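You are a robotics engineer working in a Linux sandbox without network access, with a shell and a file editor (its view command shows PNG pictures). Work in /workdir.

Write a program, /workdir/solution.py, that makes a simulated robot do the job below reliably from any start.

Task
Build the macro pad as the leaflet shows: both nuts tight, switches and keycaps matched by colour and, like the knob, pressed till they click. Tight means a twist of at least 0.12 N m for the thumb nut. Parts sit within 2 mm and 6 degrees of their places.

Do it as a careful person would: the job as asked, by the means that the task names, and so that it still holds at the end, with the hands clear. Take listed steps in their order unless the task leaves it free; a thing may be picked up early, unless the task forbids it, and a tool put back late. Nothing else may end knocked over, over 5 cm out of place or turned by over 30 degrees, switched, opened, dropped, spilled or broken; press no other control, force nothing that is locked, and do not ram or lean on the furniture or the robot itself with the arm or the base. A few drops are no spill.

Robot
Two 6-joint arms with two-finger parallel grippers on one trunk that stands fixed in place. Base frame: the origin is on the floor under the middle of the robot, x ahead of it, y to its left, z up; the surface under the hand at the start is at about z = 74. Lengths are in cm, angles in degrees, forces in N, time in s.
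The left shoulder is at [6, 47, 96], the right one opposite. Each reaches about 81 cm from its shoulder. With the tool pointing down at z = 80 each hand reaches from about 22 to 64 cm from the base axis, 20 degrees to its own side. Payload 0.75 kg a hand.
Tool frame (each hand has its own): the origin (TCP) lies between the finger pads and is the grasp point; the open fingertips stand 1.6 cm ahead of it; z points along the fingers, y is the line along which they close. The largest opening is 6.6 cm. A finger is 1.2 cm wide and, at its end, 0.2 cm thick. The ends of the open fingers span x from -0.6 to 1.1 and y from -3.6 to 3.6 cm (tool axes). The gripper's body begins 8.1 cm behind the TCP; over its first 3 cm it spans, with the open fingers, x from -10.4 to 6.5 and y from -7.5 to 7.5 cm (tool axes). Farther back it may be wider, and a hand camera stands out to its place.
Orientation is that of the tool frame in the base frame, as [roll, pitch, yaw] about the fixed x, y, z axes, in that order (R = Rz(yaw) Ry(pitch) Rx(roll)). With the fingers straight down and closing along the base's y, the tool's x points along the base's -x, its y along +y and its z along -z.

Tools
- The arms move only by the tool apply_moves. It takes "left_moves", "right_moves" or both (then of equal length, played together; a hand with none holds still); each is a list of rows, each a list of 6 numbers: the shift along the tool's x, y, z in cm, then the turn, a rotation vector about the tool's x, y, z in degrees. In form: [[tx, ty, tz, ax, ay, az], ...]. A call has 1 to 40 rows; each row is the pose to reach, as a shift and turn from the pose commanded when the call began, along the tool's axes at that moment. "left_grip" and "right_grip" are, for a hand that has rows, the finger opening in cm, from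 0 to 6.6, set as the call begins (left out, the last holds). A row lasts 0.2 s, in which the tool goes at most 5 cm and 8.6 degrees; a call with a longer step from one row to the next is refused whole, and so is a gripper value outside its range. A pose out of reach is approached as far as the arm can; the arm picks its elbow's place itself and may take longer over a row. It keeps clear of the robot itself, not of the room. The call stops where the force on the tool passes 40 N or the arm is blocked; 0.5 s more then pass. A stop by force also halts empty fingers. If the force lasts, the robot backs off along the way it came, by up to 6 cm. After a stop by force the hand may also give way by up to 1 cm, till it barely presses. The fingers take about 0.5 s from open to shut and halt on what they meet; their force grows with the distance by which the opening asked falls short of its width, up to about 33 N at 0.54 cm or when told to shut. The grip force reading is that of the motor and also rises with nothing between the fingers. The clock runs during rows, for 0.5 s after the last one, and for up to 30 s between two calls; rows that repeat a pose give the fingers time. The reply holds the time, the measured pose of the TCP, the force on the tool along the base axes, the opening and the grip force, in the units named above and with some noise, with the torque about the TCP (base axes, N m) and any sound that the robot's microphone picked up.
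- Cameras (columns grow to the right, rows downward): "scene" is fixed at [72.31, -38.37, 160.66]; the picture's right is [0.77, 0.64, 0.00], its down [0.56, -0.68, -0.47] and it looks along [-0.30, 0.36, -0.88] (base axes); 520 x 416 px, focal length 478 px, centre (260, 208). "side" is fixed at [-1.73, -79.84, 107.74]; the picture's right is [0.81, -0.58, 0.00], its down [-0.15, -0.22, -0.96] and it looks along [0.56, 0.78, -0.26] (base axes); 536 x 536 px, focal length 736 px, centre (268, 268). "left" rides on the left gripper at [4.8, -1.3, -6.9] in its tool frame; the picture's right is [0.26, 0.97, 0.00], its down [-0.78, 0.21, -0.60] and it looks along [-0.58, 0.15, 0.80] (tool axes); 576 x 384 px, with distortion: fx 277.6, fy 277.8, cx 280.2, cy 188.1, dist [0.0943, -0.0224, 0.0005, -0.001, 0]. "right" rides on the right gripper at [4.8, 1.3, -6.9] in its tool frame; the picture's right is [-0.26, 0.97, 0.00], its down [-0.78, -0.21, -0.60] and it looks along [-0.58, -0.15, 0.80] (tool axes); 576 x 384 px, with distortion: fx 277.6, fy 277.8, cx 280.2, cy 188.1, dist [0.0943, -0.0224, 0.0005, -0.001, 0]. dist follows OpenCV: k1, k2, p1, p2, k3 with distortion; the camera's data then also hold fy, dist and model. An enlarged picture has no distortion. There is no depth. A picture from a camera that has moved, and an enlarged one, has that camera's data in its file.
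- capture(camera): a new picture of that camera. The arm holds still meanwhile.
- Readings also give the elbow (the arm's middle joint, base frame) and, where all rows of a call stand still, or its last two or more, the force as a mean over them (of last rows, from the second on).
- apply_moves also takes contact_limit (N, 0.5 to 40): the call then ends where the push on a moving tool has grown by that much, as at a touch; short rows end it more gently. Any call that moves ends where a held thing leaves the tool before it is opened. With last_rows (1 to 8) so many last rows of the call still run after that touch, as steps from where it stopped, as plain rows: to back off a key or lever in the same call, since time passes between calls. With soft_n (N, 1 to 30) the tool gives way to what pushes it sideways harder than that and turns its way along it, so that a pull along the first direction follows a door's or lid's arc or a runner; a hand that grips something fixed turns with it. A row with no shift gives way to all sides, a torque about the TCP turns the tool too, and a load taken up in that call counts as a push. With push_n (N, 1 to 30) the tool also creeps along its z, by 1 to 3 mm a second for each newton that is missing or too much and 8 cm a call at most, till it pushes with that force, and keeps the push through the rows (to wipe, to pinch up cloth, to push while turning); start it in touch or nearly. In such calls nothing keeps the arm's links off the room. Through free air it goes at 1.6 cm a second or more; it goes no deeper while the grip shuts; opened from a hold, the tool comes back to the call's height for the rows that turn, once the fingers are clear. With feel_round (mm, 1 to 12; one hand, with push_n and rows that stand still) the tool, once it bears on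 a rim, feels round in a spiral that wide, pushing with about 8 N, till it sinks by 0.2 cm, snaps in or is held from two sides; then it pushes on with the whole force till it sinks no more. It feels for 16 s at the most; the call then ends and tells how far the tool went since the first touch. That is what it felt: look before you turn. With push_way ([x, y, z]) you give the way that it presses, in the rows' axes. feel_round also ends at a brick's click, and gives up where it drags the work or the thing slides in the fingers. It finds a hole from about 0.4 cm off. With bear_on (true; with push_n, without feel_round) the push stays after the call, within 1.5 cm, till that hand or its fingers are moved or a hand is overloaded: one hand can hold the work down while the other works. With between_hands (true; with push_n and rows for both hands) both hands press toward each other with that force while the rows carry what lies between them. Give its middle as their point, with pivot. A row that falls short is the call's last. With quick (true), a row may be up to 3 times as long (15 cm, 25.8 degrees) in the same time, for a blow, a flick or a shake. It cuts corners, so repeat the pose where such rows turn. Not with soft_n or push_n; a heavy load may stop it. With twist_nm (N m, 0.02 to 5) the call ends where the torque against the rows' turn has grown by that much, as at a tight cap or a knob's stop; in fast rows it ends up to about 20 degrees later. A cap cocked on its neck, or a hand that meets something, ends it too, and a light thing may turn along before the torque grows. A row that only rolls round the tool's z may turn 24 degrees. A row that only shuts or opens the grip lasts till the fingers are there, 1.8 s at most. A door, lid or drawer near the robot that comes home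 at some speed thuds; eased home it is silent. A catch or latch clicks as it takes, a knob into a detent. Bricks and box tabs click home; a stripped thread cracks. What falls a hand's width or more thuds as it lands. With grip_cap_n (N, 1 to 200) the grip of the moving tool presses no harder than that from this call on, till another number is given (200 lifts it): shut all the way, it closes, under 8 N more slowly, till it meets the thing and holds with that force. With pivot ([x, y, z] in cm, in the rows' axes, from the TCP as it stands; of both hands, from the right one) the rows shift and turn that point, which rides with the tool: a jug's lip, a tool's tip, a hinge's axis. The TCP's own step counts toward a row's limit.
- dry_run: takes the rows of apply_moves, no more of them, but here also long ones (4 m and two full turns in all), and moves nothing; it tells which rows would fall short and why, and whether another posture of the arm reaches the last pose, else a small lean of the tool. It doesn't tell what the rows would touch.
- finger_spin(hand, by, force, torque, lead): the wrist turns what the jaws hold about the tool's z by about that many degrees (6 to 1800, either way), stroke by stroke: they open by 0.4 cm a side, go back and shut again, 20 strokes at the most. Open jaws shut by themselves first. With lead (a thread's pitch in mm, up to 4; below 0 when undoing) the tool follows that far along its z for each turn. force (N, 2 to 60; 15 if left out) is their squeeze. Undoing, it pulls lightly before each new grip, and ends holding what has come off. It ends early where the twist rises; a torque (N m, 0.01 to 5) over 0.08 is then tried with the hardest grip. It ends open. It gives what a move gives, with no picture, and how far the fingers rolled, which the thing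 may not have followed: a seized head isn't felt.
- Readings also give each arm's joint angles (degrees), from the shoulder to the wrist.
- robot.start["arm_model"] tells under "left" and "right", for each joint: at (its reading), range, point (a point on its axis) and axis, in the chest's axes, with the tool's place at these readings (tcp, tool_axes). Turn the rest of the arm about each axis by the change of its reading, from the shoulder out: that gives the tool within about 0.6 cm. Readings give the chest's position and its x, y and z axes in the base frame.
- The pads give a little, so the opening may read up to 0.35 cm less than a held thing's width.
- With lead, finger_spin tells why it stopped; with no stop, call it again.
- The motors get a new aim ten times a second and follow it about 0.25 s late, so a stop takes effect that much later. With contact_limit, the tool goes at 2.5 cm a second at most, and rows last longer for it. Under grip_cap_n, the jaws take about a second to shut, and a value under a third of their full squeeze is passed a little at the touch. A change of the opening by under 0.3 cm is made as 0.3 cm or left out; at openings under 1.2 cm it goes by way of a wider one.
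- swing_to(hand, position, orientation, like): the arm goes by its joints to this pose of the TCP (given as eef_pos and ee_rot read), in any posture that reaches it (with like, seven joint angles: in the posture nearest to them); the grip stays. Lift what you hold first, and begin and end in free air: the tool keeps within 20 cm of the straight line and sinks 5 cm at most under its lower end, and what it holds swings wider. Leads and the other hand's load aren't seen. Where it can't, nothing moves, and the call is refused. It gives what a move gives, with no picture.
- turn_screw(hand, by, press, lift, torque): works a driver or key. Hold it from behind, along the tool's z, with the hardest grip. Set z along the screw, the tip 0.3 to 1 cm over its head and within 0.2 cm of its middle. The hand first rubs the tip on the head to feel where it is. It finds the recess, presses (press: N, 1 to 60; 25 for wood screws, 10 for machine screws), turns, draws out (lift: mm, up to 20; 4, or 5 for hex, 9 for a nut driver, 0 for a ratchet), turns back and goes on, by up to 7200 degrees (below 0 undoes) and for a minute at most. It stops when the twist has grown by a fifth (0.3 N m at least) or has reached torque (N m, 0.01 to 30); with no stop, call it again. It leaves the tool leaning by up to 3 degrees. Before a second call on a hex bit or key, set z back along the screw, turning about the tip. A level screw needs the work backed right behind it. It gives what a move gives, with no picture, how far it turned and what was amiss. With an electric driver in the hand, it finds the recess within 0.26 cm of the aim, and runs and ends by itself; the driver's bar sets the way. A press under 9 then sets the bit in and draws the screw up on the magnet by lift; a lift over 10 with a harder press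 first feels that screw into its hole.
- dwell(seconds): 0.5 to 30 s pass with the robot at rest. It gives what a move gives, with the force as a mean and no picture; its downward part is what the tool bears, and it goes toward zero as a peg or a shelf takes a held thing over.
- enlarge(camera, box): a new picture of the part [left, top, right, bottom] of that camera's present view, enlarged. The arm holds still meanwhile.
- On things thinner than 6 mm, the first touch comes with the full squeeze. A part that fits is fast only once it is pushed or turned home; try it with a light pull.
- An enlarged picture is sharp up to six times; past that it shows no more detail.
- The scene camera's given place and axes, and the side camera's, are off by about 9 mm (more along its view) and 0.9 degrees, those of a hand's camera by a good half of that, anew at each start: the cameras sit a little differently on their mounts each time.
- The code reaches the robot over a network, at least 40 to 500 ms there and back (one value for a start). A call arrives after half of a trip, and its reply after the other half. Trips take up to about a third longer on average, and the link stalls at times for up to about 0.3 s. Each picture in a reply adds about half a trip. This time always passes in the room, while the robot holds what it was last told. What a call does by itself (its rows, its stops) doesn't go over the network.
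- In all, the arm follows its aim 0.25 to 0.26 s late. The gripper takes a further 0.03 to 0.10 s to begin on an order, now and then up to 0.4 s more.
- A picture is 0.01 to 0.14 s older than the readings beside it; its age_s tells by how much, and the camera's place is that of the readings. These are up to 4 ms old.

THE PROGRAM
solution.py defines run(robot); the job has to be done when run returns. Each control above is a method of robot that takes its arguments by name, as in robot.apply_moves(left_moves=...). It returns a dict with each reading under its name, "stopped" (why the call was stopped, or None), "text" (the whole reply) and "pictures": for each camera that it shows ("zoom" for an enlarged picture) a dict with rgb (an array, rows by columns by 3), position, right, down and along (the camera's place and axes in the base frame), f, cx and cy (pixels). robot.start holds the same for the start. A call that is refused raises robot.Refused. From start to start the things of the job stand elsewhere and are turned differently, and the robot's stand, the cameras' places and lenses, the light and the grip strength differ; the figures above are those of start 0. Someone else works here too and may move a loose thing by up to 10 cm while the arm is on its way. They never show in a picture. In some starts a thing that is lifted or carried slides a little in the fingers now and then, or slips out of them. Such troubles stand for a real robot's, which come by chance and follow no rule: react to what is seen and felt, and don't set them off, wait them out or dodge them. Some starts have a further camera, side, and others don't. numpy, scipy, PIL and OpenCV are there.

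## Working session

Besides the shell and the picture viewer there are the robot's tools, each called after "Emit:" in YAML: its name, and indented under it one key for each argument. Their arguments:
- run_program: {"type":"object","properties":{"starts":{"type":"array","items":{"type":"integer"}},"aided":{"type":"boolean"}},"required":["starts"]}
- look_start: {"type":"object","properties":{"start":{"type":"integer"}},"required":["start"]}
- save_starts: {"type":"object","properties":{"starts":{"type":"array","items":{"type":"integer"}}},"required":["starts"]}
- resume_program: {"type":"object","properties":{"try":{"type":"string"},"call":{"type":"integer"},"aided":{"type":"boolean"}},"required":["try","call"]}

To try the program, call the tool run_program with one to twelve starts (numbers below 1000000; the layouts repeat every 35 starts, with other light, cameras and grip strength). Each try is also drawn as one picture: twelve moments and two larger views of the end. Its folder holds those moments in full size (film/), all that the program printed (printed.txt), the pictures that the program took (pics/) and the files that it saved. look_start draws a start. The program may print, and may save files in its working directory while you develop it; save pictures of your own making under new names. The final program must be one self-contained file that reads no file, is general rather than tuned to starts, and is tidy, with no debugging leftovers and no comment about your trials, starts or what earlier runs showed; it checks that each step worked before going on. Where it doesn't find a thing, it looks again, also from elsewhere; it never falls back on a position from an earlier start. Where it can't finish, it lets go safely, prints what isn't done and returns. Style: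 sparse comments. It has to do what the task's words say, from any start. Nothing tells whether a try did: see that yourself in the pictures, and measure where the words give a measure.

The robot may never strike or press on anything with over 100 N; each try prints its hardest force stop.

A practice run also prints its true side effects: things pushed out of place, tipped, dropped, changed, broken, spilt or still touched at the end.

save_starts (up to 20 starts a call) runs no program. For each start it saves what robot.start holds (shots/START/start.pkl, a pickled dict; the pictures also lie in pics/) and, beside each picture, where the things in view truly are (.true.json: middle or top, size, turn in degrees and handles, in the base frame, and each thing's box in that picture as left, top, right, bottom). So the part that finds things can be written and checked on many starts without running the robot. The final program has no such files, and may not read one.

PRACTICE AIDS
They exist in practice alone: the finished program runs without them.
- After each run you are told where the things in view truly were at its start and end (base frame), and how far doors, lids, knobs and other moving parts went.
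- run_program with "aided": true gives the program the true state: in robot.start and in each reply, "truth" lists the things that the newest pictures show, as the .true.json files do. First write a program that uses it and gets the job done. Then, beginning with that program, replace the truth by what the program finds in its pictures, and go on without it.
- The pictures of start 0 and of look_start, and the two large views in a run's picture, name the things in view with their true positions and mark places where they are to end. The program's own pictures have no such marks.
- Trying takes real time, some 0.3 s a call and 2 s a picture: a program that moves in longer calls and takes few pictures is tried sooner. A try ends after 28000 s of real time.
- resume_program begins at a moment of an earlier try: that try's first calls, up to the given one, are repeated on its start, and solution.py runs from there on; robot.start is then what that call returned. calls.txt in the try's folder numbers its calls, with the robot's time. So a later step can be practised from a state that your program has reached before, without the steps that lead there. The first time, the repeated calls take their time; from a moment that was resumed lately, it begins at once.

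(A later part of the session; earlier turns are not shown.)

```bash
cd /workdir && cat src/h_handle.py src/i_tow.py
```

```text
# ---------------------------------------------------------------- taking and putting down

# Height of the fingertips over a part's foot, and the opening that the jaws read on it.
HOLDS = {'switch': (0.1, 1.46), 'cap': (0.08, 1.73), 'nut': (0.1, 1.67), 'knob': (0.12, 1.8),
         'board': (0.03, 5.13), 'plate': (-0.45, 5.74)}
SWITCH_FITTING_HOLD = 0.33
LEANS = (-30, 47)
SPOTS = planar(np.mgrid[23:50:1.0, -16:45:1.0].reshape(2, -1).T)
REACH = 55.0


def tips(point, yaw=0.0, lean=0.0):
    return downward(point, yaw, lean) @ frame((-PAD_X, 0, -TIP_Z))


def standoff(thing):
    return 7.0 if thing.kind in LARGE else 4.5


def bottom(thing, grasp):
    """The points of a held part and of the fingertips, in the part's frame."""
    return np.r_[thing.shape.points, apply(inv(grasp), finger_points(HOLDS[thing.kind][1]))]


def landing(thing, grasp):
    """A held part's pose on the table at z = 0: as near to upright as the hand can lean."""
    lean = np.degrees(np.arctan2(grasp[2, 0], -grasp[2, 2]))
    left = wrap(lean - np.clip(wrap(lean - 8) + 8, *LEANS))
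    if abs(left) < 1:
        return np.eye(4)
    pose = frame(R=turn(grasp[1, :3] * left)) @ frame(-MIDDLE)
    return lifted(pose, -apply(pose, bottom(thing, grasp))[:, 2].min())


class Way:
    """How to take a thing: the tool's pose in the thing's frame, and where to put it if it cannot be fitted so."""

    def __init__(self, arm, thing, angle, lean=0, skew=0, shift=0, spare=0):
        self.arm, self.angle, self.lean, self.goal = arm, angle, lean, None
        self.plain = not (skew or shift or spare or thing.tipped) and arm.hand == 'left' and abs(lean) <= 15 * (thing.kind == 'board')
        self.low, self.width = HOLDS[thing.kind]
        self.low = SWITCH_FITTING_HOLD if self.plain and thing.kind == 'switch' else max(self.low, min(TABLE - thing.place[2], 0))
        self.opening = min(self.width + 1.4 + abs(skew) / 40, 6.6)
        self.cost = abs(skew) / 6 + abs(shift) / 2 + 2 * spare
        square_on, turned = tips(MIDDLE + (shift, 0, 0), 0, lean), flat(0, 0, 0, angle + skew)
        over_ground = (lifted(thing.pose, -thing.heights.min()) if thing.tipped else np.eye(4)) @ turned @ square_on
        drop = apply(over_ground, finger_points(self.opening))[:, 2].min() - self.low - spare
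        square_on = square_on @ frame(UP * min(drop / max(-over_ground[2, 2], 0.3), 0.5 if thing.tipped else 9))
        self.local = turned @ square_on
        self.grasp = inv(square_on) @ flat(0, 0, 0, -angle * (thing.kind in LARGE))
        self.slant = tilt_of(over_ground @ DOWN)


class Handler(Finder):
    def approachable(self, arm, pose, distance=4.5):
        return all(self.usable(arm, p) for p in (pose, self.backed(pose, distance), lifted(pose, 4)))

    def options(self, thing):
        """Angle of the jaws about the part's axis, lean about their line, skew to its sides, shift and extra height."""
        if thing.kind in LARGE:
            return itertools.product((0, 180), (0, 14, -14, 28, -28), (0,), (0, 2, -2, 3.8, -3.8)[:5 if thing.kind == 'board' else 3])
        angles = np.arange(0, 360, 90 if thing.kind not in ROUND else 30 if thing.spread is PROPPED else 15)
        spares = (0, 0.25, 0.5, 0.75) if thing.heights.min() > TABLE + 0.3 else (0,)
        if not thing.tipped:
            return itertools.product(angles, (0, 15, 30, 45), (0,) if thing.kind in ROUND else (0, -12, 12, -24, 24), (0,), spares)
        if thing.kind in ROUND and tilt_of(thing.pose) < 170:
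            angles = np.degrees(np.arctan2(thing.pose[2, 1], thing.pose[2, 0])) + np.array([0, 180])
        slopes = np.abs([(thing.pose @ flat(0, 0, 0, angle))[2, 1] for angle in angles])
        return itertools.product(angles[slopes < slopes.min() + 0.3], range(-180, 180, 6), (0,), (0,), spares)

    def open_ways(self, thing):
        ways = (Way(arm, thing, *option) for arm in self.arms if arm.reach(thing.spot) < 76 for option in self.options(thing))
        return [way for way in ways if way.slant < 55 and self.approachable(way.arm, thing.pose @ way.local, standoff(thing))]

    def gap_ways(self, thing):
        """Ways between the leaflet's boards, if need be with the open jaws set off to one side of the part."""
        arm, ways = min(self.arms, key=lambda arm: arm.reach(thing.spot)), []
        view = self.view_from_above(arm, np.array([self.leaflet + 2, thing.place[1], TABLE]), 34, head_on=True, width=40)
        if view is None:
            return ways
        self.confirm(arm, thing)
        clearance, options = self.gap_clearance(view, thing.place), self.options(thing)
        if not thing.tipped:
            angles = np.arange(-24, 25, 3) - yaw_of(thing.pose)
            skews = wrap(angles, 90) * (thing.kind not in ROUND)
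            options = [(a - skew, lean, skew) for a, skew in zip(angles, skews) if abs(skew) < 25 for lean in (45, 52, 56, 60)]
        for option, aside, short in itertools.product(options, np.linspace(-1.6, 1.6, 9), (0, 0.4)):
            way = Way(arm, thing, *option)
            pose = lifted(thing.pose @ way.local @ frame((0, aside, -short)), 0.35)
            way.local, way.opening = inv(thing.pose) @ pose, min(way.opening - 0.4 + 2 * abs(aside), 6.6)
            points = apply(pose, hand_points(way.opening))
            room = clearance(points)
            q = arm.solve(pose) if room > -0.3 and points[:, 2].min() > TABLE + 0.3 else None
            if q is not None and q[2] > 30 and q[4] > 12:
                way.cost += 4 * max(1.4 - room, 0) ** 2 + abs(aside) / 2 + 4 * short
                ways.append(way)
        return ways

    def ways(self, thing):
        """All ways to take a thing, the best first."""
        ways = self.open_ways(thing)
        if not ways and thing.kind not in LARGE and thing.place[0] > self.leaflet - 2:
            ways = self.gap_ways(thing)
        for way in ways:
            arm, pose = way.arm, thing.pose @ way.local
            room = min(self.room(self.backed(pose, d), way.opening, thing) for d in (0, 1.5))
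            if room < 0.3 and thing.kind not in LARGE:
                way.opening -= 0.6
                room = min(self.room(self.backed(pose, d), way.opening, thing) for d in (0, 1.5)) - 0.15
            failed = sum(who is arm and norm(turn_of(inv(before) @ pose)) < 13 for who, before in thing.failures)
            way.cost += (way.slant / (50 if thing.tipped else 14) + tilt_of(landing(thing, way.grasp)) / 8 + 6 * failed
                         + abs(arm.solve(pose)[5]) / 90 + max(0.8 - room, 0) + 30 * max(0.15 - room, 0))
        return sorted(ways, key=lambda way: way.cost)

    def placings(self, kind, grasp, seat):
        """Poses on the pad at which the builder can set a part that it holds so, the best first."""
        turns = range(0, 360, 360 if kind in LARGE else 30 if kind in ROUND else 90)
        options = []
        for angle in turns:
            home = seat @ flat(0, 0, 0, angle)
            pose = self.pad.pose @ home @ inv(grasp)
            if self.approachable(self.builder, pose):
                crosswise = abs(pose[:3, 1] @ self.pad.pose[:3, 1])
                options.append((abs(self.builder.solve(pose)[5]) / 180 - 3 * crosswise * (kind != 'nut'), home))
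        return [home for _, home in sorted(options, key=lambda option: option[0])]

    def direct(self, thing, way, seat):
        return way.plain and bool(self.placings(thing.kind, way.grasp, seat))

    def free_pose(self, arm, thing, grasp, seat=None, shunned=()):
        """A clear place on the table where this arm can put a thing and the builder can take it."""
        others = [t for t in self.things() + [self.tray, *shunned] if t is not thing]
        others += [Thing('knob', flat(spot.real, spot.imag)) for spot in self.hints]
        lying = landing(thing, grasp)
        tool, wanted = lying @ inv(grasp), 2.5 + np.ptp(thing.half) + 2 * (tilt_of(lying) > 1)
        room = np.min([t.margin(SPOTS) for t in others], 0) - thing.half.min()
        cost = (0.1 * np.abs(SPOTS - thing.spot) + 2 * np.maximum(wanted - room, 0) + 0.3 * np.maximum(28 - SPOTS.real, 0)
                + 0.5 * np.maximum(self.builder.reach(SPOTS) - REACH + 4, 0))
        good = np.flatnonzero((room > 1.5) & (self.builder.reach(SPOTS) < REACH) & (SPOTS.real < self.leaflet - 9)
                              & (arm.reach(SPOTS) < 57 + 20 * norm(tool[:2, 2])))
        trial, heading = copy.copy(thing), yaw_of(tool @ DOWN)
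        for k in good[np.argsort(cost[good])][:200]:
            point = (SPOTS[k].real, SPOTS[k].imag, TABLE)
            for angle in (0, -30, 30, -60, 60, -90, 90, -120, 120):
                trial.pose = flat(*point, arm.bearing(point) + angle - heading)
                if any(t.margin(trial.rim()).min() < 1.2 or trial.margin(t.spot) < 2.2 for t in others):
                    continue
                if self.approachable(arm, trial.pose @ tool) and self.room(trial.pose @ tool, 6.6, thing) > 0.4 and (
                        seat is None or any(self.direct(trial, way, seat) and self.approachable(self.builder, trial.pose @ way.local)
                                            for way in (Way(self.builder, trial, angle) for angle in (0, 180)))):
                    return trial.pose
        return None

    def choose(self, thing, seat=None, shunned=()):
        """The best way to fit a part straight away, or else to bring it to a better place."""
        ways = self.ways(thing)
        for way in ways:
            if seat is not None and way.cost < ways[0].cost + 5 and self.direct(thing, way, seat):
                return way
        tried = set()
        for way in ways:
            if (way.arm, way.lean) not in tried:
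                tried.add((way.arm, way.lean))
                way.goal = self.free_pose(way.arm, thing, way.grasp, seat, shunned)
                if way.goal is not None:
                    return way
        raise Trouble(f'no way to take the {thing}')

    def follow_hints(self):
        """Look round the places where a part went missing or may have been covered."""
        views = self.survey([(spot.real + dx, spot.imag) for spot in self.hints for dx in (-5.5, 5.5)])
        self.hints = []
        self.scan(views)
        return views

    def locate(self, kind, colour=None):
        """A loose part of this kind and colour, searched for if none is known."""
        def known():
            return max((t for t in self.loose if (t.kind, t.colour) == (kind, colour)), key=lambda t: t.score, default=None)

        if kind in LARGE and not known():
            self.loose.append(self.find_large(kind, self.survey(SURVEYS[0])))
        for everywhere in (False, True):
            if not known() and everywhere:
                self.searches += 1
                views = self.survey(SURVEYS[self.searches % 2], (0, 25, -25, 40, -40)[self.searches % 5])
                self.scan(views)
            elif not known():
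                views = self.follow_hints()
            if not known():
                self.hunt(kind, colour, views)
        if not known():
            raise Trouble(f'the {kind} is not to be found')
        return known()

    def forget(self, thing):
        self.loose = [t for t in self.loose if t is not thing]
        self.hints.append(thing.spot)

    def confirm_large(self, arm, thing):
        view = View(arm, thing.place, 20)
        found = self.sight(view, thing, 1.5, (-5, 0, 5))
        if found:
            self.world.move(thing, view.camera() @ found.pose)
            self.world.update(view, thing, found)
        elif not self.seek(thing, 10):
            self.loose.remove(thing)
        return found is not None

    def confirm_small(self, arm, thing):
        view, colour = View(arm, thing.middle, 8), thing.colour
        kind, found = identify(view, thing.middle * (1, 1, 0) + TABLE * UP, 1.5)
        anyhow = self.stray(view, thing.kind, colour, thing.middle, 1.5)
        pose = self.rested(view, thing.kind, anyhow)
        lead = 0.04 if tilt_of(pose) < 30 and pose[2, 3] < TABLE + 0.5 else -0.03
        if (tilt_of(pose) > 8 or pose[2, 3] > TABLE + 0.5) and anyhow.score > max(found.score + lead, 0.48):
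            spin = yaw_of(inv(pose) @ thing.pose)
            thing.spread = PROPPED
            self.world.move(thing, pose @ flat(0, 0, 0, spin if thing.kind in ROUND else 90 * round(spin / 90)))
            return True
        seen, found = self.enter(view, kind, found) if found.score > (0.43 if kind == thing.kind else 0.55) else (None, None)
        if seen is not thing:
            self.forget(thing)
            return False
        self.world.move(thing, view.camera() @ found.pose)
        self.world.update(view, thing, found)
        return thing.colour == colour

    def confirm(self, arm, thing):
        """Look closely at a part below the hand; False if it is not as it was thought to be."""
        before = thing.pose
        there = (self.confirm_large if thing.kind in LARGE else self.confirm_small)(arm, thing)
        shift = gap(before, thing.pose)
        return there and norm(shift[:3]) < 1.2 and norm(shift[3:]) < 12

    def close_in(self, arm, pose, narrow=False, slack=0.25, overshoot=1.0):
        """Bring the open fingers down to a grasp."""
        over = lifted(pose, 0.65 + slack if narrow else 0.4)
        check(arm.follow(arm.line(arm.tool(), self.backed(over, 1.5)) + arm.line(self.backed(over, 1.5), over, 0.5)))
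        for again in range(3):
            if again:
                check(arm.slide(over))
            arm.settle(over, side=0.12 if narrow else 0.25, height=0.35)
            height = arm.sink(pose)
            if height > -overshoot:
                break
        if height > slack:
            raise Trouble('the fingers do not get down beside the part')

    def take(self, thing, way):
        arm = way.arm
        thing.failures.append((arm, thing.pose @ way.local))
        self.travel(arm, self.backed(thing.pose @ way.local, standoff(thing)), way.opening)
        if not self.confirm(arm, thing):
            thing.failures.pop()
            return False
        pose = thing.pose @ way.local
        self.close_in(arm, pose, thing.kind in LARGE or self.overreach(pose) > 0, 0.35 - min(way.low, 0.1) + 0.25 * thing.tipped,
                      0.07 if thing.kind == 'switch' and way.goal is None else 1.0)
        arm.stay(0, 3)
        thing.grasp = way.grasp.copy()
        thing.grasp[::2, 3] = apply(inv(arm.tool()), thing.place)[::2]
        if abs(arm.reading('width') - way.width) > 0.22:
            if arm.reading('width') < 0.6:
                self.forget(thing)
            arm.stay(way.opening, 2)
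            arm.slide(self.backed(pose, 3))
            return False
        self.loose.remove(thing)
        self.held, self.holder, thing.failures = thing, arm, []
        check(arm.slide(lifted(arm.tool(), 3)))
        return True

    def gauge(self):
        """Measure how the held part lies in the fingers; False if that cannot be made out."""
        arm, thing = self.holder, self.held
        view = View(arm, apply(arm.tool() @ thing.grasp, MIDDLE), 22 if thing.kind in LARGE else 5)
        pose = inv(arm.mount()) @ thing.grasp
        found = fit(view, thing.shape, pose, (0.2, 0.03, 0.06, 1, 5, 2), 0.25)
        if found.score < 0.6 or norm(gap(pose, found.pose)[:3]) > 0.2:
            poses = [pose @ step((0, 0, 0, 0, angle, 0)) for angle in (0, -8, 8, -16, 16)]
            found = max(found, search(view, thing.shape, poses, 1.0, (0.5, 0.05, 0.5, 1, 8, 2), 0.05)[0], key=lambda f: f.score)
        if found.score > 0.42:
            thing.grasp = arm.mount() @ found.pose
        return found.score > 0.42

    def let_go(self, play=0.8):
        arm, thing = self.holder, self.held
        if not arm.clicked:
            arm.play([arm.joints()])
        arm.stay(arm.reading('width') + play + 0.15, 2)
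        if arm.clicked:
            arm.play([arm.joints()])
        self.world.move(thing, arm.tool() @ thing.grasp)
        self.held = None
        check(arm.slide(self.backed(arm.tool(), 3.5), pace=1.0))

    def put_down(self, goal):
        arm, thing = self.holder, self.held
        lying = landing(thing, thing.grasp)
        self.travel(arm, lifted(goal @ lying @ inv(thing.grasp), 3))
        self.gauge()
        pose = goal @ lying @ inv(thing.grasp)
        pose = lifted(pose, TABLE - apply(goal @ lying, bottom(thing, thing.grasp))[:, 2].min())
        check(arm.slide(lifted(pose, 0.45), pace=1.0))
        if arm.sink(lifted(pose, -0.15)) > 0.55 and planar(goal[:3, 3]) not in self.hints:
            self.hints.append(planar(goal[:3, 3]))
            raise Trouble(f'something lies where the {thing} was to go')
        self.loose.append(thing)
        if thing.kind not in LARGE:
            thing.rest, thing.spread = goal, RESTING if tilt_of(lying) < 45 else PROPPED
        self.let_go(1.2)

    def fetch(self, kind, colour, seat):
        """Get a part into the builder's hand so that it can be set on its seat."""
        for _ in range(14):
            thing = self.locate(kind, colour)
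            way = self.choose(thing, seat)
            if self.take(thing, way):
                if way.goal is None:
                    return thing
                self.put_down(way.goal)
        raise Trouble(f'the {kind} cannot be got hold of')


# ---------------------------------------------------------------- bringing the case within reach

WHEELBASE, STRIDE = 13.2, 1.5
HEADINGS = np.exp(2j * np.pi * np.arange(16) / 16)
LANDMARKS = planar([*SEATS.values(), ENCODER, *STUDS])


def tow_paths(centre, axis, steps=14):
    """The case trails a stud like a trailer: its centre, axis and that stud by start, stud, heading and step."""
    end = np.array([-1, 1])[:, None]
    forward = axis[:, None, None] * end * np.ones(len(HEADINGS))
    hitch, track = centre[:, None, None] + STUDS[1][0] * forward, []
    for _ in range(steps):
        hitch = hitch + STRIDE * HEADINGS
        forward = forward * np.exp(1j * STRIDE / WHEELBASE * (HEADINGS / forward).imag)
        track.append((hitch - STUDS[1][0] * forward, forward * end, hitch))
    return np.moveaxis(track, 0, -1)


class Tower(Handler):
    def shortfall(self, centre, axis):
        """How far the seats of a case so placed lie outside the builder's working area."""
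        spots = np.asarray(centre)[..., None] + np.asarray(axis)[..., None] * LANDMARKS
        return np.max([self.builder.reach(spots) - REACH, 24 - spots.real, spots.real - self.leaflet + 8], (0, -1))

    def tow_plans(self):
        """First legs of the cheapest tows in one or two legs: the stud, its course, and the case's poses."""
        things, half = [self.tray, *self.loose], self.pad.half
        tolls = np.array([1000] + [{'plate': 1000, 'board': 25}.get(t.kind, 6) for t in self.loose])
        rims = [t.rim() if t.kind in (*LARGE, 'tray') else np.array([t.spot]) for t in things]
        start = np.array([self.pad.spot]), np.exp(1j * np.radians([yaw_of(self.pad.pose)]))
        needs = [min(margin(rim, *start, half).min() - 0.3, 1.2 if len(rim) > 1 else 2.3) for rim in rims]

        def leg(centre, axis, swept):
            centre, axis, hitch = tow_paths(centre, axis)
            room = np.stack([margin(rim, centre[..., None], axis[..., None], half).min(-1) for rim in rims], -1)
            swept = np.logical_or.accumulate(room < needs, 3) | swept[:, None, None, None]
            nose = centre.real + half[0] * np.abs(axis.real) + half[1] * np.abs(axis.imag)
            reach = np.min([np.maximum.accumulate(arm.reach(hitch), -1) for arm in self.arms], 0)
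            pushed = np.maximum(-(HEADINGS[:, None] / (hitch - centre)).real * STUDS[1][0] - 0.4, 0)
            strain = 0.35 + 2 * pushed + 100 * (np.diff(nose, prepend=nose[..., :1]) > 0) * (nose > self.leaflet - 1)
            cost = 4 + np.cumsum(strain + 100 * (reach > 69) + 100 * (hitch.real < 23), -1)
            crowded = (np.maximum(2.8 - room, 0) * ~swept) @ [8 * (t.kind in LARGE) for t in things]
            total = cost + swept @ tolls + crowded + 15 * np.maximum(self.shortfall(centre, axis) + 0.5, 0)
            return centre, axis, hitch, swept, cost, total

        centre, axis, hitch, swept, cost, best = (a[0] for a in leg(*start, np.zeros((1, len(things)), bool)))
        onward = (cost + swept @ tolls < best.min()) & (np.arange(cost.shape[-1]) % 2 == 1)
        last = leg(centre[onward], axis[onward], swept[onward])
        second = (last[5] + cost[onward][:, None, None, None]).reshape(onward.sum(), cost.size)
        direct, slots = best.copy(), np.cumsum(onward).reshape(best.shape) - 1
        best[onward] = np.minimum(best[onward], second.min(1))
        for end, heading, k in zip(*np.unravel_index(np.argsort(best, None)[:60], best.shape)):
            track = list(zip(centre[end, heading, :k + 1], axis[end, heading, :k + 1]))
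            if best[end, heading, k] < direct[end, heading, k]:
                slot = slots[end, heading, k]
                *choice, n = np.unravel_index(second[slot].argmin(), best.shape)
                track += zip(last[0][(slot, *choice)][:n + 1], last[1][(slot, *choice)][:n + 1])
            poses = [flat(c.real, c.imag, TABLE, np.degrees(np.angle(a))) for c, a in track]
            in_way = [t for t, hit in zip(things, swept[end, heading, k]) if hit]
            if self.tray not in in_way:
                yield end, HEADINGS[heading] * STRIDE * (k + 1), poses, in_way

    def pinches(self, end, course):
        """An arm and its tool's pose, in the pad's frame, that can pinch this stud and draw it along."""
        nut = self.nuts[end] is not None
        foot = (DECK + 0.1 if self.stage > 1 else RIM + 0.1) + 0.3 * nut
        for lean, angle, arm in itertools.product((0, 15, 30, 42, 50), (0, -20, 20, -40, 40, -65, 65, -90, 90), self.arms):
            slope = np.radians(lean)
            point = apply(self.pad.pose, (*STUDS[end], foot + 0.2 + 0.5 * np.sin(slope)))
            pose = tips(point, arm.bearing(point) + angle, lean) @ frame((0, 0, 0.2 * np.sin(slope)))
            if self.room(pose, 3.0 if nut else 2.2) > 0.1 and all(
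                    self.approachable(arm, frame((s.real, s.imag, 0)) @ pose) for s in course * np.linspace(0, 1, 4)):
                return arm, inv(self.pad.pose) @ pose, 3.0 if nut else 2.2
        return None

    def check_pad(self):
        view = self.view_from_above(self.builder, self.pad.place, 26, self.builder.bearing(self.pad.place), width=26)
        if not (view and self.sight_pad(view, 3.0, range(-16, 17, 8)) or self.seek(self.pad, 10) or self.seek(self.pad, 18)):
            raise Trouble('the case is not to be found')

    def tow(self, arm, local, opening, course, poses):
        self.travel(arm, self.backed(self.pad.pose @ local, 6), opening)
        before = self.pad.spot
        if not self.sight_pad(View(arm, self.pad.place + RIM * UP, 22), 2.0) or abs(self.pad.spot - before) > 1.5:
            return self.check_pad()
        self.close_in(arm, self.pad.pose @ local)
        arm.stay(0, 3)
        start = arm.tool()
        if arm.reading('width') > 0.2:
            arm.slide(frame((course.real, course.imag, 0)) @ start, pace=0.7, loaded=True)
            arm.play([arm.joints()])
        strides = round(abs(planar(arm.tool()[:3, 3] - start[:3, 3])) / STRIDE)
        arm.stay(opening + 0.6, 2)
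        self.world.move(self.pad, [self.pad.pose, *poses][min(strides, len(poses))])
        check(arm.slide(self.backed(arm.tool(), 4)))
        self.check_pad()

    def bring_pad(self):
        """Draw the case into the builder's working area, first clearing what lies in its way."""
        for _ in range(16):
            if self.shortfall(self.pad.spot, np.exp(1j * np.radians(yaw_of(self.pad.pose)))) < 1.2:
                return
            for end, course, poses, in_way in self.tow_plans():
                pinch = self.pinches(end, course)
                if pinch:
                    break
            else:
                raise Trouble('the case cannot be drawn within reach')
            if not in_way:
                self.tow(*pinch, course, poses)
                continue
            way = self.choose(in_way[0], shunned=[Thing('case', pose) for pose in poses])
            if self.take(in_way[0], way):
                self.put_down(way.goal)
            else:
                self.follow_hints()
        raise Trouble('the case does not come within reach')
```

```bash
cd /workdir && cat src/j_build.py; cat dev/gaptest.py dev/driver.py; cat tools/show.sh; cat tools/build.py
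```

```text
# ---------------------------------------------------------------- building the pad

ORDER = ('yellow', 'orange', 'red', 'pink', 'purple', 'blue', 'green')
# Height of a part's foot when home; above that: where it first meets the pad, counts as entered, and comes to rest.
FITS = {'board': (FLOOR, 0.6, 0.3, 0.0), 'plate': (RIM, 1.5, 0.45, 0.0), 'nut': (DECK, 1.0, 0.7, 0.5),
        'switch': (RIM, 0.5, 0.27, 0.15), 'cap': (RIM + 1.15, 0.35, 0.235, 0.12), 'knob': (FLOOR + 1.27, 1.3, 0.6, 0.12)}
TOPS = {'switch': 1.15, 'cap': 1.15, 'knob': 1.55}
STROKE, TIGHT = (140, -115), 0.175
PROBES = np.r_[0, 0, 0.08 * HEADINGS[[0, 8, 4, 12]], 0.15 * HEADINGS[[2, 10, 6, 14]]]


class Job(Tower):
    def offer(self, seat):
        """Enter the held part into its seat."""
        arm, thing = self.builder, self.held
        _, entry, entered, rest = FITS[thing.kind]
        home = self.placings(thing.kind, thing.grasp, seat)[0]
        for attempt, probe in enumerate(PROBES):
            if attempt % 4 == 0:
                above = lifted(self.pad.pose @ home @ inv(thing.grasp), entry + 3)
                asides = [(x, y, 0) for y in (7.5, -8.5) for x in (0, 3, -3)] * (thing.kind in LARGE)
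                self.travel(arm, next((above @ frame(p) for p in asides if self.usable(arm, above @ frame(p))), above))
                if not self.gauge():
                    raise Trouble(f'the {thing} lies askew in the fingers')
                if not self.sight_pad(View(arm, apply(self.pad.pose, home[:3, 3]), 24 if thing.kind in LARGE else 12)):
                    raise Trouble('the pad is not where it was')
                if thing.kind in LARGE:
                    check(arm.slide(above))
            pose, point = frame((probe.real, probe.imag, 0)) @ self.pad.pose @ home @ inv(thing.grasp), thing.grasp[:3, 3]
            check(arm.slide(lifted(pose, entry + 0.35), pace=1.0))
            arm.settle(lifted(pose, entry + 0.3), point, 0.08)
            # The fingertips meet the plate before a switch is fully in.
            hold = apply(inv(thing.grasp), (PAD_X, 0, TIP_Z))[2]
            enough = np.clip(entry + 0.08 - hold, entered, 0.35) if thing.kind == 'switch' else entered
            if arm.sink(lifted(pose, rest - 0.15), point) + rest - 0.15 < enough:
                return
        raise Trouble(f'the {thing} does not enter its place')

    def hover(self, seat, height):
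        """Stand the empty hand over a seat, its fingers closing across the rows of keys."""
        grasp = inv(tips(height * UP))
        pose = self.pad.pose @ self.placings('cap', grasp, seat)[0] @ inv(grasp)
        self.travel(self.builder, lifted(pose, 3.5), 3.0)
        return inv(self.pad.pose) @ pose

    def judge(self, view, base, kind, seat, heights):
        spread = (0.2, 0.2, 0.3, 5, 5, 3) if kind in LARGE else (0.03, 0.03, 0.5, 2, 2, 2)
        found = max((fit(view, SHAPES[kind], base @ lifted(seat, h), spread, 0.15, [(self.pad.shape, base)], spacing=3)
                     for h in heights), key=lambda f: f.score)
        return found.score, gap(base @ seat, found.pose)

    def inspect(self, kind, seat, heights=(0.0,)):
        """How high a part stands over its seat, seen in one picture with the pad; None if it is not there."""
        view = View(self.builder, apply(self.pad.pose, seat[:3, 3] + 0.5 * UP), 22 if kind in LARGE else 11)
        pad = self.sight_pad(view, blockers=[(SHAPES[kind], view.local(self.pad.pose @ lifted(seat, heights[-1] / 2)))])
        if pad is None:
            raise Trouble('the pad is not where it was')
        score, off = self.judge(view, pad.pose, kind, seat, heights)
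        if kind == 'switch':
            score = (score + self.judge(view, pad.pose, 'stem', seat @ step(off), (0,))[0]) / 2
        elif kind == 'cap':
            score = (score + 0.9 - self.judge(view, pad.pose, 'stem', lifted(seat, -TOPS['switch']), (0,))[0]) / 2
        square_in = norm(off[:2]) < 0.16 and off[2] > -0.25 and norm(off[3:5]) < (2.5 if kind in LARGE else 6)
        return off[2] if square_in and score > (0.42 if kind in ROUND else 0.52) else None

    def mount(self, kind, seat):
        self.pad.shape = self.pad.shape.joined(SHAPES[kind], seat, kind != 'plate')
        self.world.move(self.pad, self.pad.pose)
        self.filled += [seat] * (kind not in LARGE)

    def begin(self, again, seat, height):
        """Have the pad within reach; after a trouble, look for it first and stand the hand over the seat."""
        if again:
            self.check_pad()
        self.bring_pad()
        if again:
            self.hover(seat, height)

    def lay(self, again, kind):
        arm, seat = self.builder, frame(FITS[kind][0] * UP)
        self.begin(again, seat, 4)
        height = self.inspect(kind, seat) if again else None
        if height is None or height > 0.3:
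            thing = self.fetch(kind, None, seat)
            self.hints.append(thing.spot)
            self.offer(seat)
            self.let_go(0.7)
            self.loose.append(thing)
            check(arm.slide(lifted(arm.tool(), 4)))
            height = self.inspect(kind, seat)
            if height is None or height > 0.3:
                raise Trouble(f'the {kind} does not lie flat in its place')
        self.loose = [t for t in self.loose if t.kind != kind]
        self.mount(kind, seat)
        self.stage += 1

    def stroke(self, seat, height):
        """Grip the nut and turn it clockwise for one stroke; whether it is tight."""
        arm, centre = self.builder, apply(self.pad.pose, seat[:3, 3] + (max(height, 0) + 0.35) * UP)

        def at(angle, above=0.0):
            return tips(centre + above * UP, arm.bearing(centre) + angle)

        def angle_now():
            return wrap(yaw_of(arm.tool() @ DOWN) - arm.bearing(centre))

        if arm.tool()[2, 3] > at(0, 1.5)[2, 3]:
            self.travel(arm, at(STROKE[0], 2), 2.8)
            check(arm.slide(at(STROKE[0], 0.3), pace=0.6))
        else:
            way_back = STROKE[0] - angle_now()
            check(arm.follow([arm.solve(at(STROKE[0] - way_back * (1 - s), 0.2)) for s in easing(way_back / 18)], quick=True))
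        arm.settle(at(STROKE[0], 0.2), side=0.13, height=0.3)
        arm.sink(at(STROKE[0]), near=0.15)
        arm.stay(0, 2)
        if abs(arm.reading('width') - HOLDS['nut'][1]) > 0.22:
            raise Trouble('the nut is not between the fingers')
        guard = {'twist_nm': 0.12} if height < 0.22 else {}
        reply = arm.play([arm.solve(at(a)) for a in np.linspace(*STROKE, 34)[1:]], loaded=True, **guard)
        twists = [0.0, 0.0]
        if arm.reading('width') > 1 and (reply['stopped'] or height < 0.1 and arm.reading('ft_torque')[2] > 0.11):
            for angle in np.arange(angle_now(), -163, -5)[1:9]:
                check(arm.play([arm.solve(at(angle))], hold=2, loaded=True))
                twists.append(arm.reading('ft_torque')[2])
                if sorted(twists)[-2] > TIGHT + 0.04:
                    break
        arm.stay(2.8, 2)
        return np.mean(sorted(twists)[-2:]) > TIGHT

    def screw(self, again, end):
        arm, seat, heights = self.builder, frame((*STUDS[end], DECK)), (0, 0.25, 0.5, 0.75)
        self.begin(again, seat, 1)
        if not again or self.inspect('nut', seat, heights) is None:
            self.fetch('nut', None, seat)
            self.offer(seat)
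            self.let_go(1.0)
        tight = False
        for _ in range(8):
            height = self.inspect('nut', seat, heights)
            if height is None:
                self.hints.append(planar(apply(self.pad.pose, seat[:3, 3])))
                raise Trouble('the nut is not on its stud')
            if tight and height < 0.14:
                self.nuts[end] = True
                return self.mount('nut', seat)
            tight = any(self.stroke(seat, height - 0.057 * k) for k in range(3))
            check(arm.slide(lifted(arm.tool(), 3.5)))
        raise Trouble('the nut does not run down')

    def bear(self, limit):
        """Bear down harder and harder till it clicks."""
        arm, top = self.builder, self.builder.tool()[2, 3]
        for _ in range(10):
            if arm.clicked or arm.reading('wrist_force')[2] > limit or top - arm.tool()[2, 3] > 0.6 or arm.lean(5)['stopped']:
                break

    def press(self, pose):
        """Press a part home with the fingertips on its top."""
        arm = self.builder
        check(arm.slide(lifted(pose, 0.8), pace=1.0, grip=0.65))
        arm.settle(lifted(pose, 0.7), side=0.08)
        arm.sink(lifted(pose, -0.3))
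        self.bear(32)
        arm.play([arm.joints()])
        check(arm.slide(lifted(pose, 1.5), pace=1.0))

    def click(self, again, kind, colour, place):
        arm, seat, heights = self.builder, frame((*place, FITS[kind][0])), (0, 0.2, 0.4)
        self.begin(again, seat, TOPS[kind])
        if not again or self.inspect(kind, seat, heights) is None:
            self.fetch(kind, colour, seat)
            arm.clicked = False
            self.offer(seat)
            if kind != 'switch':
                self.bear(15)
            self.let_go()
        for presses in range(4):
            on_top = self.hover(seat, TOPS[kind])
            height = self.inspect(kind, seat, heights)
            if height is None:
                self.hints.append(planar(apply(self.pad.pose, seat[:3, 3])))
                raise Trouble(f'the {kind} is not in its place')
            if height < 0.2 and (arm.clicked or presses > 1):
                return self.mount(kind, seat)
            self.press(lifted(self.pad.pose @ on_top, height))
        raise Trouble(f'the {kind} does not click home')

    def recover(self):
        """Empty the hands and raise them."""
        thing, arm = self.held, self.holder
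        if thing is not None and arm.reading('width') < 0.6:
            self.held = None
            self.world.move(thing, arm.tool() @ thing.grasp)
            self.loose += [thing] * (thing.kind in LARGE)
            self.hints.append(thing.spot)
        for arm in self.arms:
            if not arm.parked:
                arm.play([arm.joints()])
                if self.held is None and arm.reading('width') < 2.5:
                    arm.stay(2.6, 2)
                arm.slide(lifted(arm.tool(), np.clip(TABLE + 9 - arm.tool()[2, 3], 0.5, 4)), pace=1.0)
        if self.held is not None:
            goal = self.free_pose(self.holder, thing, thing.grasp)
            if goal is None:
                raise Trouble(f'there is no room to put the {thing} down')
            self.put_down(goal)

    def steps(self):
        yield 'finding the parts', self.find_all
        yield 'the board', self.lay, 'board'
        yield 'the plate', self.lay, 'plate'
        for end in (0, 1):
            yield f'nut {end + 1}', self.screw, end
        for kind in ('switch', 'cap'):
            for colour in ORDER:
                yield f'the {colour} {kind}', self.click, kind, colour, SEATS[colour]
        yield 'the knob', self.click, 'knob', None, ENCODER

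    def persist(self, name, action, *arguments):
        self.builder.clicked = False
        for attempt in range(8):
            try:
                if attempt:
                    self.recover()
                action(attempt > 0, *arguments)
                return True
            except Exception as trouble:
                print(f'{name}: {str(trouble).splitlines()[0][:90]}')
        return False

    def withdraw(self):
        """Let go of everything and take the hands away."""
        for action in (self.recover, self.release, *(functools.partial(self.park, arm) for arm in self.arms)):
            try:
                action()
            except Exception as trouble:
                print(f'withdrawing: {trouble}')

    def release(self):
        if self.held is not None:
            arm = self.holder
            arm.sink(lifted(arm.tool(), -3))
            self.let_go()


def run(robot):
    job = Job(robot)
    steps = list(job.steps())
    while steps and job.persist(*steps[0]):
        steps.pop(0)
    job.withdraw()
    print('Not done: ' + ', '.join(step[0] for step in steps) if steps else 'The macro pad is built.')
import sys; sys.path.insert(0,'/workdir/dev')
from load import load; load(globals()); exec(open('/workdir/dev/wrap.py').read())
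trace(Job,'take','put_down','find_large','survey','persist','recover','gap_ways')
_gc=Job.gap_clearance
def gc(s,view,point):
    s.cl=_gc(s,view,point);pickle.dump((pack(view),),open(f'gap{NCALL[0]}.pkl','wb'));cl=s.__dict__.pop('cl');dump(s,f'{NCALL[0]}_s1.pkl');CL[0]=cl;return cl
Job.gap_clearance=gc;CL=[None]
_ci=Job.close_in
def ci(s,arm,pose,*a):
    try:_ci(s,arm,pose,*a)
    finally:
        if CL[0]:
            log('CLEAR',[round(CL[0](apply(P,hand_points(arm.reading("width")))),2) for P in (pose,arm.tool())],arm.joints().round(1),arm.solve(pose))
        from PIL import Image
        c=s.builder.robot.start['pictures']['scene'];d=arm.tool()[:3,3]+(-4,0,4)-np.array(c['position'])
        z=d@np.array(c['along']);u=c['cx']+c['f']*d@np.array(c['right'])/z;v=c['cy']+c['f']*d@np.array(c['down'])/z
        h=c['f']*16/z;H,W=c['rgb'].shape[:2];u,v=np.clip(u,h,W-h),np.clip(v,h,H-h)
        r=arm.call('enlarge',camera='scene',box=[int(u-h),int(v-h),int(u+h),int(v+h)]);Image.fromarray(r['pictures']['zoom']['rgb']).save(f'scene{NCALL[0]}.png')
Job.close_in=ci
def run(robot):
    job=Job(robot);job.persist('find',job.find_all);listing(job)
    for t in sorted([t for t in job.loose if t.place[0]>job.leaflet-1],key=lambda t:t.place[0]):
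        def move(again):
            for _ in range(4):
                th=job.locate(t.kind,t.colour);way=job.choose(th)
                if job.take(th,way):job.put_down(way.goal);return
            raise Trouble('not got')
        print(t,job.persist(str(t),move))
    job.withdraw()
import sys; sys.path.insert(0,'/workdir/dev')
from load import load; load(globals()); exec(open('/workdir/dev/wrap.py').read())
trace(Job,'take','put_down','tow','find_large','survey','offer','persist','recover','stroke','press')
def run(robot):
    drive(Job(robot))
show () 
{ 
    awk -v a=$2 -v b=$3 '{if($1+0>0 && $2 ~ /s$/)n=$1} n>=a && n<=b' runs/$1/log.txt | cut -c1-210
}
brief () { awk -v a=$2 -v b=$3 '{if($1+0>0 && $2 ~ /s$/)n=$1} n>=a && n<=b {if($0 ~ />> take|>> put_down|^!!|DROP|>> hunt|INSPECT (switch|cap|nut|knob)|== STEP|grip=0.00/ || ($0 ~ /stray|identify/ && $0 !~ /wide/)) print n": "$0}' runs/$1/log.txt | grep -v "RNG\|NCALL" | sed 's/  */ /g; s/\[[-0-9. ]*\] \[\([-0-9. ]*\)\]$/\1/' | cut -c1-150; }
import glob,re
s='\n\n\n'.join(open(f).read().strip('\n') for f in sorted(glob.glob('/workdir/src/*.py')))+'\n'
assert 'log(' not in s.replace('np.log(','') and 'NCALL' not in s
compile(s,'solution.py','exec');open('/workdir/solution.py','w').write(s);print(len(s.splitlines()),'lines; longest',max(map(len,s.splitlines())))
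```

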